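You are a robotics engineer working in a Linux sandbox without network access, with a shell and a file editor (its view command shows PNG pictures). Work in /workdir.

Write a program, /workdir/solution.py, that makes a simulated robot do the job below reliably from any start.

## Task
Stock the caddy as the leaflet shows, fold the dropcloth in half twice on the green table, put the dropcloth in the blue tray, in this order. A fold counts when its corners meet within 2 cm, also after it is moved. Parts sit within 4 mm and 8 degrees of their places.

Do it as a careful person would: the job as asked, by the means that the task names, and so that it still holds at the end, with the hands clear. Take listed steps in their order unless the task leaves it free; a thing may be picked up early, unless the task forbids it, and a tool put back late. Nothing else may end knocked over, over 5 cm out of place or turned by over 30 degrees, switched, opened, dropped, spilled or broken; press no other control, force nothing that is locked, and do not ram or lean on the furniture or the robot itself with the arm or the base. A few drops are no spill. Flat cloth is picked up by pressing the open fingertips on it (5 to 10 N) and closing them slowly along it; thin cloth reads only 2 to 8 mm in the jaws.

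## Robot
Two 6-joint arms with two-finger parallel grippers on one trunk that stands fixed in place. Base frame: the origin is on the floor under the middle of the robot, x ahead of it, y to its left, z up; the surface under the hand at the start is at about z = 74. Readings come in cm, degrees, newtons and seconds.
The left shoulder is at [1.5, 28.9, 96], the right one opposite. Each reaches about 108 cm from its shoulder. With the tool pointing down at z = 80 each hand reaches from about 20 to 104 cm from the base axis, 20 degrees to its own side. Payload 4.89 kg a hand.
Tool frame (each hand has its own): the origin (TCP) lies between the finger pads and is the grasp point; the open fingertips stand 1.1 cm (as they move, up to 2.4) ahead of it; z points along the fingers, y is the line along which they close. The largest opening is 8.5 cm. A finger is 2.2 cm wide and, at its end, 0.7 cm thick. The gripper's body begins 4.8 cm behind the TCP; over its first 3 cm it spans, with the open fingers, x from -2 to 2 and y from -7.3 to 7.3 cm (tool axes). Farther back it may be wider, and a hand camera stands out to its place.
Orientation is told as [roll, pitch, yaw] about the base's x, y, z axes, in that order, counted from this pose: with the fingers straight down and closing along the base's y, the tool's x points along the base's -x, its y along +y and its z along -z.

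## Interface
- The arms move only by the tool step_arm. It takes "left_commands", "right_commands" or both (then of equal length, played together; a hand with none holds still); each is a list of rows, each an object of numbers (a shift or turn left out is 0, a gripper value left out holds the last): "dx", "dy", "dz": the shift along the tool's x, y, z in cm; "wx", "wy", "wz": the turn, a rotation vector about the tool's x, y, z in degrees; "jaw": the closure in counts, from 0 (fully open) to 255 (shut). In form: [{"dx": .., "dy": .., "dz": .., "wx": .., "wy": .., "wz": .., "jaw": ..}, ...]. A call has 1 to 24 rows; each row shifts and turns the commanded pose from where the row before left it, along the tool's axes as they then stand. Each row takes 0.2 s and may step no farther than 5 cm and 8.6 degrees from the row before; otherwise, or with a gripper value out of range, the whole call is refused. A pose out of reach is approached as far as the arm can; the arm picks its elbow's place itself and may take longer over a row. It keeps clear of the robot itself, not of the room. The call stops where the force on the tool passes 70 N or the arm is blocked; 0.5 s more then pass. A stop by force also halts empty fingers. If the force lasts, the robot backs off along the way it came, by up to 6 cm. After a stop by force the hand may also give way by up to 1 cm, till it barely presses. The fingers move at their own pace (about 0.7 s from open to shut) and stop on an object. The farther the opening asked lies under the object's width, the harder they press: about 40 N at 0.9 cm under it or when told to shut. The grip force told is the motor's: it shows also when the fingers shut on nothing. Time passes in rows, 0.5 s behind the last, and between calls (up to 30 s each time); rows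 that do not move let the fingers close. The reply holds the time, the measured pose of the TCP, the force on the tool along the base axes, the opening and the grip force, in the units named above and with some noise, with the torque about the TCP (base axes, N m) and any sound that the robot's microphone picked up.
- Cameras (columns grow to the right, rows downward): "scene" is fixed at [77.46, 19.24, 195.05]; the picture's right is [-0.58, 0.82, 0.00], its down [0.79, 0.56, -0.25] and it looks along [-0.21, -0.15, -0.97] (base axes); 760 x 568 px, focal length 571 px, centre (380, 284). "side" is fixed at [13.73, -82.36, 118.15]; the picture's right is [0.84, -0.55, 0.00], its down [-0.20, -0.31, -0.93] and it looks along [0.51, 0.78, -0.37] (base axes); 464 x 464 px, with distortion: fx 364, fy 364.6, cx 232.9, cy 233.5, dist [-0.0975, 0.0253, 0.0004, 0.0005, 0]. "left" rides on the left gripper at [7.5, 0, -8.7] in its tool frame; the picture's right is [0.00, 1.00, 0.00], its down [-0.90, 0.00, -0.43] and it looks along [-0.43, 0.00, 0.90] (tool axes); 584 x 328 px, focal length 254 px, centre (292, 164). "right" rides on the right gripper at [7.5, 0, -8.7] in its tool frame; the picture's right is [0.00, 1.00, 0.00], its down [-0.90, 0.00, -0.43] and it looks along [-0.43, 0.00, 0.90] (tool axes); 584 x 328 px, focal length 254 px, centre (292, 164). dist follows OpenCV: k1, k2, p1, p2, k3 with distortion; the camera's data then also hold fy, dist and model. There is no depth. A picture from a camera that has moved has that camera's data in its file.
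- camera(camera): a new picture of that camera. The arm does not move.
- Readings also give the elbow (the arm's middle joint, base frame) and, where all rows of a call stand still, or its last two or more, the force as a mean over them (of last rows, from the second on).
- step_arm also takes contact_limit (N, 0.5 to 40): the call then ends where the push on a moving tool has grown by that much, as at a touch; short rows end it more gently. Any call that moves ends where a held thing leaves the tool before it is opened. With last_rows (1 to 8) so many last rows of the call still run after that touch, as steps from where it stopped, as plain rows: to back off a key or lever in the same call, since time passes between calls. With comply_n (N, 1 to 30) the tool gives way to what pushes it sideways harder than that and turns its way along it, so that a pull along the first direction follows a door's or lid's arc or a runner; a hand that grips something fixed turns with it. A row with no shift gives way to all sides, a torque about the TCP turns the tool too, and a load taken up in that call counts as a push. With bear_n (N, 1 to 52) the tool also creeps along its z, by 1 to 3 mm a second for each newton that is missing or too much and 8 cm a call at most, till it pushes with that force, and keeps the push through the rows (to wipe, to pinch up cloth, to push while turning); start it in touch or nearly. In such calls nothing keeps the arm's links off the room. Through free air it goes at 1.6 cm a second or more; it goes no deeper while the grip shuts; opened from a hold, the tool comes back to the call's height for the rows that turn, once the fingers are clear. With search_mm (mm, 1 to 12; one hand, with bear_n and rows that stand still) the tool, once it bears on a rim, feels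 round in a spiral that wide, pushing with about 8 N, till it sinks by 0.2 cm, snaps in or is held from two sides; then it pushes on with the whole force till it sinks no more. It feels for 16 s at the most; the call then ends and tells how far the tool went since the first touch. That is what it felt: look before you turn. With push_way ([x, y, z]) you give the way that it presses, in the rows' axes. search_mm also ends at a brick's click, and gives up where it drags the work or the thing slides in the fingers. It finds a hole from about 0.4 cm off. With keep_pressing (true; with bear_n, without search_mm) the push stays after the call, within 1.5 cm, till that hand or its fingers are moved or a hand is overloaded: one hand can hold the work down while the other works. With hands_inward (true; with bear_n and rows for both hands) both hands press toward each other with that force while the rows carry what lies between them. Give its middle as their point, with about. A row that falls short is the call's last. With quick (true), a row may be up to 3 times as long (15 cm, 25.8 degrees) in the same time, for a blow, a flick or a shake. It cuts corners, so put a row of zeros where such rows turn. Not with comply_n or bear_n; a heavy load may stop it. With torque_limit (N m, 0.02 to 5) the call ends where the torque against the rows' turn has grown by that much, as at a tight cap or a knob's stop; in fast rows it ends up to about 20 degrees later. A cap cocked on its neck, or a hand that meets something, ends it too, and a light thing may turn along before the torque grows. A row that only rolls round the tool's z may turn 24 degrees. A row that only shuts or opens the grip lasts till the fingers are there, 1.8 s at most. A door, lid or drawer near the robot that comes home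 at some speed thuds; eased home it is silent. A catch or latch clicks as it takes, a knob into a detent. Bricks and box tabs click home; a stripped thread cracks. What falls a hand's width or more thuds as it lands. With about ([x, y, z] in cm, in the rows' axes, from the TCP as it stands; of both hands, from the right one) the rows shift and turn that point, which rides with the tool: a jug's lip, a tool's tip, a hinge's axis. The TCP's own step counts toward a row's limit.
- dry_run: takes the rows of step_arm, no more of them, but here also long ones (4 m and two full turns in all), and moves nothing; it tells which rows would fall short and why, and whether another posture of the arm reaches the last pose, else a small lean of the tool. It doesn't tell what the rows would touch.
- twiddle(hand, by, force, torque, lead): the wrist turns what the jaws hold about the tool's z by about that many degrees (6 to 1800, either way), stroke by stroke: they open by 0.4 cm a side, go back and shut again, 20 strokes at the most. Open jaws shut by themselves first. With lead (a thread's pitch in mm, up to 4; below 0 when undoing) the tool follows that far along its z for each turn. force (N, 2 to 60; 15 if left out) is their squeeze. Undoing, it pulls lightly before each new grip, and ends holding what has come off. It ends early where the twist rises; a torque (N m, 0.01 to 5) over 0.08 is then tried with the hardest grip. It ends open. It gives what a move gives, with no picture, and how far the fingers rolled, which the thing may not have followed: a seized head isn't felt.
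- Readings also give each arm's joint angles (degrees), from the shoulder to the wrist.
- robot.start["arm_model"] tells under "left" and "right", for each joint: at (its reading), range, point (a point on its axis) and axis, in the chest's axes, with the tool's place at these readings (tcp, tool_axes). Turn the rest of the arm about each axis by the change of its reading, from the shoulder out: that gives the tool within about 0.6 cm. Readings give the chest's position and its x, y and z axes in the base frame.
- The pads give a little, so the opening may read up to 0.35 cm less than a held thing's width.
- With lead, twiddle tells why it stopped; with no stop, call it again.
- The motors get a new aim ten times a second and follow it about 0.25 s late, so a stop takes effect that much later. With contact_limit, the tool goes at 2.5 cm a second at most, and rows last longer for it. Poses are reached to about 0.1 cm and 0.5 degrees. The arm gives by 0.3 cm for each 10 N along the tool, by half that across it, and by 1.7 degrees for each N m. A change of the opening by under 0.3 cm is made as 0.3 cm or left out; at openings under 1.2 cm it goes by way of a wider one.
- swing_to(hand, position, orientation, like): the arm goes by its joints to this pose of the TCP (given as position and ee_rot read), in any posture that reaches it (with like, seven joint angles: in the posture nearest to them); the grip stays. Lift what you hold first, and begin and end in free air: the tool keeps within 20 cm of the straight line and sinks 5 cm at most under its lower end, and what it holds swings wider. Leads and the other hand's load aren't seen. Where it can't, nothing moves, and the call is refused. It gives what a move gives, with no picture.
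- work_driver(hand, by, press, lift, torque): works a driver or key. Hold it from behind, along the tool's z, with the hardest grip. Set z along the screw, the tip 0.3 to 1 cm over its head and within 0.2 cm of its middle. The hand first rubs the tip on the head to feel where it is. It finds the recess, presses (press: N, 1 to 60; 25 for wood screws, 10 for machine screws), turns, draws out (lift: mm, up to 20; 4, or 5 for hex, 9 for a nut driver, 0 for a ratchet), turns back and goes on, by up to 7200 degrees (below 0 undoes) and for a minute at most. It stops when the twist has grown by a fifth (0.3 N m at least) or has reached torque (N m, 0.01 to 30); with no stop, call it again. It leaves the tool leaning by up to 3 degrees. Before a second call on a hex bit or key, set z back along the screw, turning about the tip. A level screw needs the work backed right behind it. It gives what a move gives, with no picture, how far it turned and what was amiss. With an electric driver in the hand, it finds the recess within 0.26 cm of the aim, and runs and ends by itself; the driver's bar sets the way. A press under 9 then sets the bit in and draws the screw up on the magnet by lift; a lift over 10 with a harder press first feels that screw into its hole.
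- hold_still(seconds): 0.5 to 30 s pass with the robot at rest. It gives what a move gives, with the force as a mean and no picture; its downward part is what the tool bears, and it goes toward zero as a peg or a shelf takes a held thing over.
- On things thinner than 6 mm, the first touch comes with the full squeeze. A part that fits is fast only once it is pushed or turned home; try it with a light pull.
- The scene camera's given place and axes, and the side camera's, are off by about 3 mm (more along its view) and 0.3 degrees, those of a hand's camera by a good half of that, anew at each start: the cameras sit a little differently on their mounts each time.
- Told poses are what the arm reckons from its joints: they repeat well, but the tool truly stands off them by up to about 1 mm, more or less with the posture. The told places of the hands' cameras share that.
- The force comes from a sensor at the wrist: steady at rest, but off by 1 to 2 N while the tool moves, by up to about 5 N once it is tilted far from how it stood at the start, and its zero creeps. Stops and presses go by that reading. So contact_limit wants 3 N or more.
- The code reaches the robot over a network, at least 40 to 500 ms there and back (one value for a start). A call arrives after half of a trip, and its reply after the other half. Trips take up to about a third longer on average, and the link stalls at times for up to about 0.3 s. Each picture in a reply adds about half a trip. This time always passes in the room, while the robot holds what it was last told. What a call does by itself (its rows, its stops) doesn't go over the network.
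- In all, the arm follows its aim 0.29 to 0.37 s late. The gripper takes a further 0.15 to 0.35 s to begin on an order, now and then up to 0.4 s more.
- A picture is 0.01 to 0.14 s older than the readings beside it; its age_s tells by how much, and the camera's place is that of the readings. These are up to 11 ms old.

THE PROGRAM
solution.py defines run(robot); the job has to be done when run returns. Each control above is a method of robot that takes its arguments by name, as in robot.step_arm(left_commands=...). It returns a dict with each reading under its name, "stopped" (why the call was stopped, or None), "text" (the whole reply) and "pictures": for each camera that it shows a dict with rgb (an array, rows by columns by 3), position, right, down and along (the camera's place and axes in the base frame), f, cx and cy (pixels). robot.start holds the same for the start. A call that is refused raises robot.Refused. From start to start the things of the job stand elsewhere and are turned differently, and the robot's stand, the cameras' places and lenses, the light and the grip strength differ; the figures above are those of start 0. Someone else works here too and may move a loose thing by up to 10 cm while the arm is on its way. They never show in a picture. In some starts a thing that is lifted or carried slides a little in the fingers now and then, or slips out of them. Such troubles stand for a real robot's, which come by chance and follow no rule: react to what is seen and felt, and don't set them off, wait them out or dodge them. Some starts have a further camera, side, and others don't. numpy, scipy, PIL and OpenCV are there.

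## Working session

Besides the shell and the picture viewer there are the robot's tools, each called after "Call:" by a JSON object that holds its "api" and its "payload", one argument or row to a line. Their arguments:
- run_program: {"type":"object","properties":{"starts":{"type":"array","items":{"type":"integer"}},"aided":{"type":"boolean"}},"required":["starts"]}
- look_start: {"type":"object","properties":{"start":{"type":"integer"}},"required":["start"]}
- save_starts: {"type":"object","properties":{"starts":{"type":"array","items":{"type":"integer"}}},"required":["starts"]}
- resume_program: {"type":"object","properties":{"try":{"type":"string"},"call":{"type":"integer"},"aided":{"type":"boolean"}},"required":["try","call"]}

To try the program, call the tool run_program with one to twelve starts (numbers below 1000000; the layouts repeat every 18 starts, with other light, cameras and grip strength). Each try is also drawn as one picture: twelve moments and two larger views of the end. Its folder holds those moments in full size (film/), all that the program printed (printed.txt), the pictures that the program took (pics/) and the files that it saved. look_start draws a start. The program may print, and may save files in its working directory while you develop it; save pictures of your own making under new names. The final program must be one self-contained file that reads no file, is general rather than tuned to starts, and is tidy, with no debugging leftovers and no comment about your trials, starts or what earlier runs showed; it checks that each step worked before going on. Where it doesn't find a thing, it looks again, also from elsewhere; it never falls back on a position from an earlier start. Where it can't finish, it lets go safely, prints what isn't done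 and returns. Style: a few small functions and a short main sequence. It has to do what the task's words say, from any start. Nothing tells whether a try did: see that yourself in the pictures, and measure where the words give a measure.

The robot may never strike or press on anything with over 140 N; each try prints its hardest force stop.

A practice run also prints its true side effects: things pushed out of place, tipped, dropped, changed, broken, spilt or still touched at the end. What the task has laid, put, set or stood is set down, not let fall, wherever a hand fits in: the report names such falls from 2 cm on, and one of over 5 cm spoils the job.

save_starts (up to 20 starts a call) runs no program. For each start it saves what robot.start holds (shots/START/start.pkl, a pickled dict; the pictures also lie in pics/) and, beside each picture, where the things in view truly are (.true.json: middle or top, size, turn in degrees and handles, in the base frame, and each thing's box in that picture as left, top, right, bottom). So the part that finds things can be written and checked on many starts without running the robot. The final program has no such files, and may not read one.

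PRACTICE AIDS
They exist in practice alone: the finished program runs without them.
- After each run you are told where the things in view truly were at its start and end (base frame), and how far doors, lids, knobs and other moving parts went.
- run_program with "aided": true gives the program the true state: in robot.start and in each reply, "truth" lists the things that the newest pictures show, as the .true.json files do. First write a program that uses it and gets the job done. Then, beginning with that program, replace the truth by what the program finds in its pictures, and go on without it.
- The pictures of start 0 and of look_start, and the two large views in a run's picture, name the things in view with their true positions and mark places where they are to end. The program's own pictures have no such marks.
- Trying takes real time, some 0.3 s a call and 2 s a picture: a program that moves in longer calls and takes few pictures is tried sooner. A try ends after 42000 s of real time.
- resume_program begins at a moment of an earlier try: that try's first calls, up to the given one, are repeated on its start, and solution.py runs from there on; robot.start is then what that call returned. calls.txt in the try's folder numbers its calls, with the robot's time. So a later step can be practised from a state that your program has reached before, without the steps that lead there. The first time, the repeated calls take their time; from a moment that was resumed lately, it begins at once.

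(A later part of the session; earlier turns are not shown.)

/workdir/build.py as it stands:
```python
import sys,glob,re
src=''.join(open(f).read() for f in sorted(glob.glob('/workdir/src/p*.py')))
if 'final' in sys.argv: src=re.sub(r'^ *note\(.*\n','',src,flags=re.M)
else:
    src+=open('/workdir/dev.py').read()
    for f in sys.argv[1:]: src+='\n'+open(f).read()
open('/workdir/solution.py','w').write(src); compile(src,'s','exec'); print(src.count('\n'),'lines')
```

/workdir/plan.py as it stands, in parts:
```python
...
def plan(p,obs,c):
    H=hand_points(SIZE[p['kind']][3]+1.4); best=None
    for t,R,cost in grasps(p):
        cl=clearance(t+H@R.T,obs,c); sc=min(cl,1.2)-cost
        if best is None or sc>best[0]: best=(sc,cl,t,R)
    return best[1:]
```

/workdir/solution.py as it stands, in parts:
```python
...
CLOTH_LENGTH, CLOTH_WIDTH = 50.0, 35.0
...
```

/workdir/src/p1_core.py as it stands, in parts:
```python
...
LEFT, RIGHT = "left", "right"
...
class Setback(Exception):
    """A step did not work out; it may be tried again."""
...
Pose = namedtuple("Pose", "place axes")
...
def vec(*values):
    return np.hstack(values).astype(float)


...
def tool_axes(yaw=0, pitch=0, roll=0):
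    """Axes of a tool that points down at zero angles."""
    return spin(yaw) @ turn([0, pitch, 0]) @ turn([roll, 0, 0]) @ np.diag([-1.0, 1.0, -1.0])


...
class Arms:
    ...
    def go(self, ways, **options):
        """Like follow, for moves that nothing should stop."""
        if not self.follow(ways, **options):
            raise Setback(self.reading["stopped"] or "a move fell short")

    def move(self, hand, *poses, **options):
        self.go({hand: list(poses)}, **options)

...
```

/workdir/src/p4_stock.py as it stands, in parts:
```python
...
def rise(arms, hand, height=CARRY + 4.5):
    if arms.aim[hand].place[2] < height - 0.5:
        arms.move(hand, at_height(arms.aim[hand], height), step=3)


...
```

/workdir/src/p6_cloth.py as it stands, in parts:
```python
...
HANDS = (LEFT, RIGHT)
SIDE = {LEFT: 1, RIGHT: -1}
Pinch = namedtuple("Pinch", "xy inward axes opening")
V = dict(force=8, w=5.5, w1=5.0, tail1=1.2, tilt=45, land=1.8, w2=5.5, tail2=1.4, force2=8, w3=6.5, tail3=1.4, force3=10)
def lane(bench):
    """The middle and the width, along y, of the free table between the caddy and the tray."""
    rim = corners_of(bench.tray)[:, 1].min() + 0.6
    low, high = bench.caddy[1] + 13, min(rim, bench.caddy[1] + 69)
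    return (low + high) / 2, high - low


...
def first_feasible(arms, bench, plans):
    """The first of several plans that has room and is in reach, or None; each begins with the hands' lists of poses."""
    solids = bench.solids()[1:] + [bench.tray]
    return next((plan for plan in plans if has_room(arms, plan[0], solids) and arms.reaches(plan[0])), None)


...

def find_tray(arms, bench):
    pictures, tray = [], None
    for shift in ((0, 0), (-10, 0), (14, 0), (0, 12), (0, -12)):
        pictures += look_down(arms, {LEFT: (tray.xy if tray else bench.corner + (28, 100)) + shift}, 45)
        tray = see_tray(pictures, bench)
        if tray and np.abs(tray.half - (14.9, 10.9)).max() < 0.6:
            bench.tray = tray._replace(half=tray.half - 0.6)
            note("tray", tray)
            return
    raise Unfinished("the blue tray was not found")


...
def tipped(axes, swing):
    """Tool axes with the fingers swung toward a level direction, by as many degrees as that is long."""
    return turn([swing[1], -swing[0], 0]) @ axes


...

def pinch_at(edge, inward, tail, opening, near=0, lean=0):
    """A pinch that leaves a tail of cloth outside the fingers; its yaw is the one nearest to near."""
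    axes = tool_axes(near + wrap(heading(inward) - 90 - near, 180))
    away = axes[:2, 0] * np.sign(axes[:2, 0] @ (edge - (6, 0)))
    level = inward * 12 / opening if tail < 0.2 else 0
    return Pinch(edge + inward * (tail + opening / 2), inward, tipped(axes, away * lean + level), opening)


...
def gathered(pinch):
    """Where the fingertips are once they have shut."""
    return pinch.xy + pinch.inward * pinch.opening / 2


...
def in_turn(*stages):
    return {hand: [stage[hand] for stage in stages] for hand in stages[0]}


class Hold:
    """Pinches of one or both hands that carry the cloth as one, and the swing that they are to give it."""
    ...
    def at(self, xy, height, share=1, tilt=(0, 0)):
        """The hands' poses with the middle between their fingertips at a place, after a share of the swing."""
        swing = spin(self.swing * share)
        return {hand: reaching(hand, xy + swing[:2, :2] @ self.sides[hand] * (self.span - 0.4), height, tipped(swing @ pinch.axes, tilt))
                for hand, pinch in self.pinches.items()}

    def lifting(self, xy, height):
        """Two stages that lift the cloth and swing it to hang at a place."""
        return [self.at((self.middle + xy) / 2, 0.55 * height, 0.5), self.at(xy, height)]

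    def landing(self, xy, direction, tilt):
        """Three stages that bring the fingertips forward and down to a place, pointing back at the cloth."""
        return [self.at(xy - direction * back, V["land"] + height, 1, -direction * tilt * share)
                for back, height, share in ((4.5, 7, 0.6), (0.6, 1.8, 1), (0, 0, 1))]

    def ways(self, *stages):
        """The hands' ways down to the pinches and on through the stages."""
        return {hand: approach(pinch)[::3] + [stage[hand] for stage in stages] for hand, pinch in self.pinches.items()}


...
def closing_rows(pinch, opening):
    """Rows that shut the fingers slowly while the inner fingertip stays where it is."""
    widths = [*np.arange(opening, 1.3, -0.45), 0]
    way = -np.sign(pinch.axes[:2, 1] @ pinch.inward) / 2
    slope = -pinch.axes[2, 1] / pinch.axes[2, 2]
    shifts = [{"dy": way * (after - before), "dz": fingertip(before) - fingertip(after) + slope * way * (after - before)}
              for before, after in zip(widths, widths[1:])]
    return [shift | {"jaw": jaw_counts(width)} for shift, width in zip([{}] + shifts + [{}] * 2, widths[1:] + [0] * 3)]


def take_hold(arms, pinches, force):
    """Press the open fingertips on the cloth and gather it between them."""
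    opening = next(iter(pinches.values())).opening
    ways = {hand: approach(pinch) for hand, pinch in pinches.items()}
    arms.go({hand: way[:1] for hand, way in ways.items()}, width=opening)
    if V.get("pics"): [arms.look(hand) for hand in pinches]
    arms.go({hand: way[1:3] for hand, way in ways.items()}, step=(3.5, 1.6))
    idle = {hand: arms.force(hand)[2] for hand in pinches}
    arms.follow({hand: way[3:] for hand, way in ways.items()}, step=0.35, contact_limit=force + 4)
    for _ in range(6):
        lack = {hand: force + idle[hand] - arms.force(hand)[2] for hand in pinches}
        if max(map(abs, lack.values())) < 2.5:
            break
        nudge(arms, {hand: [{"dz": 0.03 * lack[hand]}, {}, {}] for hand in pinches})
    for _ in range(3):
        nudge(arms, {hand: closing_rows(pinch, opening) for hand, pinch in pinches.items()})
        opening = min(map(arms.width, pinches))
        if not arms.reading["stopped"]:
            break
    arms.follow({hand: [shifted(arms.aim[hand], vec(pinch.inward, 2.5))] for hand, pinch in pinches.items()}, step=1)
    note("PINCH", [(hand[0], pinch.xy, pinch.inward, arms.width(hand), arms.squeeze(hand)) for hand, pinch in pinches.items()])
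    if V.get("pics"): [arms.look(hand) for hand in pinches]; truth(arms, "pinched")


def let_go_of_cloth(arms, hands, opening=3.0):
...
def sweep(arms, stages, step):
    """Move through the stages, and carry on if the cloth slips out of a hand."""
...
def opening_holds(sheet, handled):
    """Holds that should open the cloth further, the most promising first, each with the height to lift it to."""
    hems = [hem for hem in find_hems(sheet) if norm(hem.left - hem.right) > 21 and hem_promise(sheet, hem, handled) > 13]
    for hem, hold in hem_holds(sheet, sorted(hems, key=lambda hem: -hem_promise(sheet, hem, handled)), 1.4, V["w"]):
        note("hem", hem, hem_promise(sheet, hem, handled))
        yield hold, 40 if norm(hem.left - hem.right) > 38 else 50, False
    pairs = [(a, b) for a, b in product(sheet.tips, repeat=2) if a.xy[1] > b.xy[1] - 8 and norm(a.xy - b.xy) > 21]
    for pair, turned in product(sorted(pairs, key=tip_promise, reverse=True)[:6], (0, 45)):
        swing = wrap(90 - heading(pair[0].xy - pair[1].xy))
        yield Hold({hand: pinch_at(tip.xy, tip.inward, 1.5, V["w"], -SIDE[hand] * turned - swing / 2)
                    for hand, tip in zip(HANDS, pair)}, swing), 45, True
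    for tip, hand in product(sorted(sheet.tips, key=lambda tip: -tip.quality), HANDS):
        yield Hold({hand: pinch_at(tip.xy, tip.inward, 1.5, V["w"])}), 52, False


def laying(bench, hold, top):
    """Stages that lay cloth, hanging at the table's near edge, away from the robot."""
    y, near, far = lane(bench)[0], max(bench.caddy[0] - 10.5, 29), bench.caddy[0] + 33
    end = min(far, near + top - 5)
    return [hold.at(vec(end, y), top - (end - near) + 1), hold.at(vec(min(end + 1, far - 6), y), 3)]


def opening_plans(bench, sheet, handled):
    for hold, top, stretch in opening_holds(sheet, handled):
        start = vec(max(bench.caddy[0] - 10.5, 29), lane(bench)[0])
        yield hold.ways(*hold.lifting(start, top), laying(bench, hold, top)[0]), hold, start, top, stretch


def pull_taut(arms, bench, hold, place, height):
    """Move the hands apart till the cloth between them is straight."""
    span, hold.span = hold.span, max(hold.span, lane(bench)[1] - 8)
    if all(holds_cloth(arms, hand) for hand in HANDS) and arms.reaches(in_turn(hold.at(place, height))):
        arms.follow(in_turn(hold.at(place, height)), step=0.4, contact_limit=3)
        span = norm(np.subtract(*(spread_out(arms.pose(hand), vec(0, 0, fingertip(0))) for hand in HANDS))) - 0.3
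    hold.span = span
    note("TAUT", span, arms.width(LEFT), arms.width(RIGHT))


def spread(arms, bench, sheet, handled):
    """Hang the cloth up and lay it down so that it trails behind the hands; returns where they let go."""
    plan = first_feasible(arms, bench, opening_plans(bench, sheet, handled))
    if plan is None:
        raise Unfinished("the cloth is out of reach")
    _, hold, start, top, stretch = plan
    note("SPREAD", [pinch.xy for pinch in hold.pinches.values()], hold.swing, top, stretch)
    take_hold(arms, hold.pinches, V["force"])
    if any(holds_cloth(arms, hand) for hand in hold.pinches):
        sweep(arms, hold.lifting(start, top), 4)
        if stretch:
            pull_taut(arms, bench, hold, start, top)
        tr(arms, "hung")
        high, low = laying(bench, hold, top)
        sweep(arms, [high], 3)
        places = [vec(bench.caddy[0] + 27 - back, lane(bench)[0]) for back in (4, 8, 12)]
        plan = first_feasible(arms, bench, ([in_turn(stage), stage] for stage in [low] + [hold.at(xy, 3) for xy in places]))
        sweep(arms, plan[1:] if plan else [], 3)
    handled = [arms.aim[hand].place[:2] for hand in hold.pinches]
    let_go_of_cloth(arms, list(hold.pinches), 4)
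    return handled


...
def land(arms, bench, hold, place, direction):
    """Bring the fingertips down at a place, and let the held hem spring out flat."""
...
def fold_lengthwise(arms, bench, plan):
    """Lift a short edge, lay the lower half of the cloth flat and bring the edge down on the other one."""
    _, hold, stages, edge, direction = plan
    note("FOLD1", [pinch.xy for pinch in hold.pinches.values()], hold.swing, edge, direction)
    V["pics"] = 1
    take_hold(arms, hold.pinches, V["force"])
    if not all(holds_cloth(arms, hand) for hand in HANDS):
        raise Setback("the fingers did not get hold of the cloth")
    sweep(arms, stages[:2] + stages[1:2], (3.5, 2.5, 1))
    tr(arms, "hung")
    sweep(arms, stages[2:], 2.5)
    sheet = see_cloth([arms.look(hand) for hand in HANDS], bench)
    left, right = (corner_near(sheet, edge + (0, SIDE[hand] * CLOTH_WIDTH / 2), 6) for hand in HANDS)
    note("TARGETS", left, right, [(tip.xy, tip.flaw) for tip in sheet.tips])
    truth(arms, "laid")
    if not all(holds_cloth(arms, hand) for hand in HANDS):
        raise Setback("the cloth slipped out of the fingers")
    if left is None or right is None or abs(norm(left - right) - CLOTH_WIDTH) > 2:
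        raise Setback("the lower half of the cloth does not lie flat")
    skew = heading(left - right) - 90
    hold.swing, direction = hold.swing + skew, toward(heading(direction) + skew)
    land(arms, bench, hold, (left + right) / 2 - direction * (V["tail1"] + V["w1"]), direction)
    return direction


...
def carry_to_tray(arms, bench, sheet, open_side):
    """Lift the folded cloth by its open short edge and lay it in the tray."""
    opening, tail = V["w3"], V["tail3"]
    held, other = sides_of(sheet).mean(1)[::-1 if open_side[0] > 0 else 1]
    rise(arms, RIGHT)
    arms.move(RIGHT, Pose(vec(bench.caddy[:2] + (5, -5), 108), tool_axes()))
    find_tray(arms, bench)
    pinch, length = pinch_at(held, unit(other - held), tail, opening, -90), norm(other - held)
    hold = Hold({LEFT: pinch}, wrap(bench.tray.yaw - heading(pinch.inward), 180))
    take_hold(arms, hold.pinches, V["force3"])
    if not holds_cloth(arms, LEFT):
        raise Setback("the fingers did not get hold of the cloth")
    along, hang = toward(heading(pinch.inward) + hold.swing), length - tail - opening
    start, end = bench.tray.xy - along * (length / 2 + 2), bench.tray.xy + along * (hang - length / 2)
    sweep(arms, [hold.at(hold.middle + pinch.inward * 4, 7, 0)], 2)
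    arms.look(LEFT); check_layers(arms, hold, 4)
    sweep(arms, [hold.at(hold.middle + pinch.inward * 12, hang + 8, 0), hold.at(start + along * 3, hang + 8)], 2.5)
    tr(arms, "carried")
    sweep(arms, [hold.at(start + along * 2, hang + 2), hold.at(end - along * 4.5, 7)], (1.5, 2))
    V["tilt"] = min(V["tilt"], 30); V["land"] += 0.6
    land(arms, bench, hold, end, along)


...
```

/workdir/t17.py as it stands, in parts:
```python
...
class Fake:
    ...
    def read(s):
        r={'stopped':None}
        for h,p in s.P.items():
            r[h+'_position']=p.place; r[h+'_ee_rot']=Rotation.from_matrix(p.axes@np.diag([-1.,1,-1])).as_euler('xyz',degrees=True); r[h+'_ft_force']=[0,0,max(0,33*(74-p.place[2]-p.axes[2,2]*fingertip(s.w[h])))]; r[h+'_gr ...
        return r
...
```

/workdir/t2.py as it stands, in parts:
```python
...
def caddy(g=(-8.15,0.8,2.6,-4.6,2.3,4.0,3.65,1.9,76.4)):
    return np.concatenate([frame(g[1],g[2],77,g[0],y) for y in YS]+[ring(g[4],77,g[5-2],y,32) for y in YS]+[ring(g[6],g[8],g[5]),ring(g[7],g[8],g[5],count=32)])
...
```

```bash
cd /workdir && python3 - <<'E'
s=open('/workdir/src/p6_cloth.py').read()
def rep(a,b,n=1):
    global s
    assert s.count(a)>=1,a
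    s=s.replace(a,b)
rep('Pinch = namedtuple("Pinch", "xy inward axes opening")','Pinch = namedtuple("Pinch", "xy inward axes opening drift")')
rep('''def pinch_at(edge, inward, tail, opening, near=0, lean=0):''','''def pinch_at(edge, inward, tail, opening, near=0, lean=0, drift=0.5):''')
rep('''tipped(axes, away * lean + level), opening)''','''tipped(axes, away * lean + level), opening, drift)''')
rep('''pinch.xy + pinch.inward * pinch.opening / 2''','''pinch.xy + pinch.inward * pinch.opening * pinch.drift''')
rep('''way = -np.sign(pinch.axes[:2, 1] @ pinch.inward) / 2''','''way = -np.sign(pinch.axes[:2, 1] @ pinch.inward) * pinch.drift''')
rep('''vec(pinch.inward, 2.5))''','''vec(pinch.inward * 2 * pinch.drift, 2.5))''')
rep('''-SIDE[hand] * turned - swing / 2)
''','''-SIDE[hand] * turned - swing / 2, drift=0)
''')
rep('''yield Hold({hand: pinch_at(tip.xy, tip.inward, 1.5, V["w"])}), 52, False''','''yield Hold({hand: pinch_at(tip.xy, tip.inward, 1.5, V["w"], drift=0)}), 52, False''')
rep('''    def landing(self, xy, direction, tilt):''','''    def landing(self, xy, direction, tilt, floor=0.0):''')
rep('''V["land"] + height, 1,''','''floor + V["land"] + height, 1,''')
rep('((4.5, 7, 0.6), (0.6, 1.8, 1), (0, 0, 1))','((4.5, 5.5, 0.6), (0.6, 1.5, 1), (0, 0, 1))')
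a=s.index('def laying(bench'); b=s.index('def pull_taut')
s=s[:a]+'''def opening_plans(bench, sheet, handled):
    for hold, top, stretch in opening_holds(sheet, handled):
        for inset in (0, 6):
            start = vec(max(bench.caddy[0] - 10.5, 29) + inset, lane(bench)[0])
            yield hold.ways(*hold.lifting(start, top)), hold, start, top, stretch


def laying_plans(bench, hold, start, top):
    """Ways to lay hanging cloth down away from the robot, the longest first."""
    for far, back, narrower in ((33, 6, 0), (30, 4, 0), (27, 2, 0), (23, 0, 0), (19, 0, 0), (23, 0, 6), (19, 0, 8)):
        hold.span -= narrower
        travel = min(bench.caddy[0] + far - start[0], top - 5)
        end = vec(min(start[0] + travel + 1, bench.caddy[0] + far - back), start[1])
        stages = [hold.at(start + (travel, 0), top - travel + 1), hold.at(end, 3)]
        yield in_turn(*stages), stages


'''+s[b:]
a=s.index('        high, low = laying'); b=s.index('    handled = [arms.aim[hand].place[:2] for hand in hold.pinches]')
s=s[:a]+'''        plan = first_feasible(arms, bench, laying_plans(bench, hold, start, top))
        if plan is None:
            raise Setback("there is no room to lay the cloth down")
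        sweep(arms, plan[1], 3)
'''+s[b:]
rep('''    take_hold(arms, hold.pinches, V["force"])
    if any(''','''    for hand in set(HANDS) - set(hold.pinches):
        park(arms, bench, hand)
    take_hold(arms, hold.pinches, V["force"])
    if any(''')
rep('''def find_tray(arms, bench):''','''def park(arms, bench, hand):
    """Take a hand out of the other one's way."""
    rise(arms, hand)
    arms.move(hand, Pose(vec(42, lane(bench)[0] + SIDE[hand] * 46, 112), tool_axes()))


def find_tray(arms, bench):''')
rep('''    rise(arms, RIGHT)
    arms.move(RIGHT, Pose(vec(bench.caddy[:2] + (5, -5), 108), tool_axes()))
''','''    park(arms, bench, RIGHT)
''')
rep('''    V["tilt"] = min(V["tilt"], 30); V["land"] += 0.6
    land(arms, bench, hold, end, along)
''','''    arms.go(in_turn(*hold.landing(end, along, min(V["tilt"], 32), 0.7)), step=(2, 1.5, 0.8))
    let_go_of_cloth(arms, [LEFT])
''')
rep('hold.at(end - along * 4.5, 7)], (1.5, 2))','hold.at(end - along * 7, 9.5)], (1.5, 2))')
rep('SIDE[hand] * CLOTH_WIDTH / 2), 6)','SIDE[hand] * CLOTH_WIDTH / 2), 9)')
open('/workdir/src/p6_cloth.py','w').write(s)
E
python3 t17.py 2>&1 | cut -c1-200 | sed -n '1,42p;95,120p'
```

```text
Solid(xy=array([49.29, 46.3 ]), yaw=16.003944396972656, half=array([14.52,  9.71]), radius=2, bottom=74.0, top=78.0, lean=0) (np.float64(5.539712449345162), np.float64(51.07942489869032))
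SPREAD [array([51.33, 20.4 ]), array([45.63, -0.15])] 13.323962817900536 45 True
    ([51.3, 20.4, 13.0], [0, 0, -28]) ([45.6, -0.2, 13.0], [0, 0, 13]) 5.5
    ([51.3, 20.4, 1.5], [0, 0, -28]) ([45.6, -0.2, 1.5], [0, 0, 13]) 5.5
    ([51.3, 20.4, 0.0], [0, 0, -28]) ([45.6, -0.2, 0.0], [0, 0, 13]) 5.5 contact_limit
    ([51.3, 20.4, -0.2], [0, 0, -28]) ([45.6, -0.2, -0.2], [0, 0, 13]) 5.5
    ([51.3, 20.4, -0.2], [0, 0, -28]) ([45.6, -0.2, -0.2], [0, 0, 13]) 0.0
    ([51.3, 20.4, 2.3], [0, 0, -28]) ([45.6, -0.2, 2.3], [0, 0, 13]) 0.0
PINCH [('l', array([51.33, 20.4 ]), array([-0.47, -0.88]), 0.3, 30), ('r', array([45.63, -0.15]), array([-0.22,  0.98]), 0.3, 30)]
    ([40.3, 18.2, 24.8], [0, 0, -21]) ([37.1, -2.5, 24.8], [0, 0, 19]) 0.0
    ([29.4, 16.0, 45.0], [0, 0, -14]) ([28.6, -4.9, 45.0], [0, 0, 26]) 0.0
    ([29.7, 25.3, 45.0], [0, 0, -14]) ([28.3, -14.2, 45.0], [0, 0, 26]) 0.0 contact_limit
    ([29.8, 26.9, 45.0], [0, 0, -14]) ([28.2, -15.8, 45.0], [0, 0, 26]) 0.0 contact_limit
TAUT 42.37942489869033 0.3 0.3
    ([69.8, 26.5, 6.0], [0, 0, -14]) ([68.2, -15.4, 6.0], [0, 0, 26]) 0.0
    ([66.8, 26.5, 3.0], [0, 0, -14]) ([65.2, -15.4, 3.0], [0, 0, 26]) 0.0
RELEASE [('l', array([66.79, 26.51, 77.  ]), 0.3), ('r', array([ 65.21, -15.44,  77.  ]), 0.3)]
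    ([66.8, 26.5, 3.2], [0, 0, -14]) ([65.2, -15.4, 3.2], [0, 0, 26]) 4.0
    ([66.8, 26.5, 8.1], [0, 0, -14]) ([65.2, -15.4, 8.1], [0, 0, 26]) 5.5
    ([66.8, 26.5, 19.1], [0, 0, -14]) ([65.2, -15.4, 19.1], [0, 0, 26]) 5.5
hem Hem(left=array([ 30., -13.]), right=array([ 60. , -12.4]), inward=array([-0.02,  1.  ]), corners=1, longest=np.float64(30.005999400119972)) 30.005999400119972
SPREAD [array([31.52, -8.82]), array([56.52, -8.85])] 88.85423716182493 50 False
    ([56.5, -8.9, 13.0], [0, 0, -179]) ([31.5, -8.8, 13.0], [0, 0, 1]) 5.5
    ([56.5, -8.9, 1.5], [0, 0, -179]) ([31.5, -8.8, 1.5], [0, 0, 1]) 5.5
    ([56.5, -8.9, 0.0], [0, 0, -179]) ([31.5, -8.8, 0.0], [0, 0, 1]) 5.5 contact_limit
    ([56.5, -8.9, -0.2], [0, 0, -179]) ([31.5, -8.8, -0.2], [0, 0, 1]) 5.5
    ([56.5, -6.1, -0.2], [0, 0, -179]) ([31.5, -6.1, -0.2], [0, 0, 1]) 0.0
    ([56.4, -5.1, 2.3], [0, 0, -179]) ([31.4, -5.1, 2.3], [0, 0, 1]) 0.0
PINCH [('r', array([31.52, -8.82]), array([-0.02,  1.  ]), 0.3, 30), ('l', array([56.52, -8.85]), array([-0.02,  1.  ]), 0.3, 30)]
    ([45.3, 8.3, 27.5], [0, 0, -134]) ([27.7, -8.9, 27.5], [0, 0, 46]) 0.0
    ([29.3, 17.8, 50.0], [0, 0, -90]) ([28.7, -6.8, 50.0], [0, 0, 90]) 0.0
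    ([69.3, 17.8, 11.0], [0, 0, -90]) ([68.7, -6.8, 11.0], [0, 0, 90]) 0.0
    ([65.3, 17.8, 3.0], [0, 0, -90]) ([64.7, -6.8, 3.0], [0, 0, 90]) 0.0
RELEASE [('r', array([64.74, -6.76, 77.  ]), 0.3), ('l', array([65.26, 17.84, 77.  ]), 0.3)]
    ([65.3, 17.8, 3.2], [0, 0, -90]) ([64.7, -6.8, 3.2], [0, 0, 90]) 4.0
    ([65.3, 17.8, 8.1], [0, 0, -90]) ([64.7, -6.8, 8.1], [0, 0, 90]) 5.5
    ([65.3, 17.8, 19.1], [0, 0, -90]) ([64.7, -6.8, 19.1], [0, 0, 90]) 5.5
FOLD1 [array([31.6, -9.3]), array([64.4, -9.3])] -90.0 [57.5   5.54] [1. 0.]
    ([31.6, -9.3, 13.0], [0, 0, 180]) ([64.4, -9.3, 13.0], [0, 0, 0]) 5.0
    ([31.6, -9.3, 1.5], [0, 0, 180]) ([64.4, -9.3, 1.5], [0, 0, 0]) 5.0
    ([31.6, -9.3, 0.0], [0, 0, 180]) ([64.4, -9.3, 0.0], [0, 0, 0]) 5.0 contact_limit
    ([31.6, -9.3, -0.2], [0, 0, 180]) ([64.4, -9.3, -0.2], [0, 0, 0]) 5.0
```

```bash
cd /workdir && python3 build.py xc.py x2.py
```

```text
1657 lines
```

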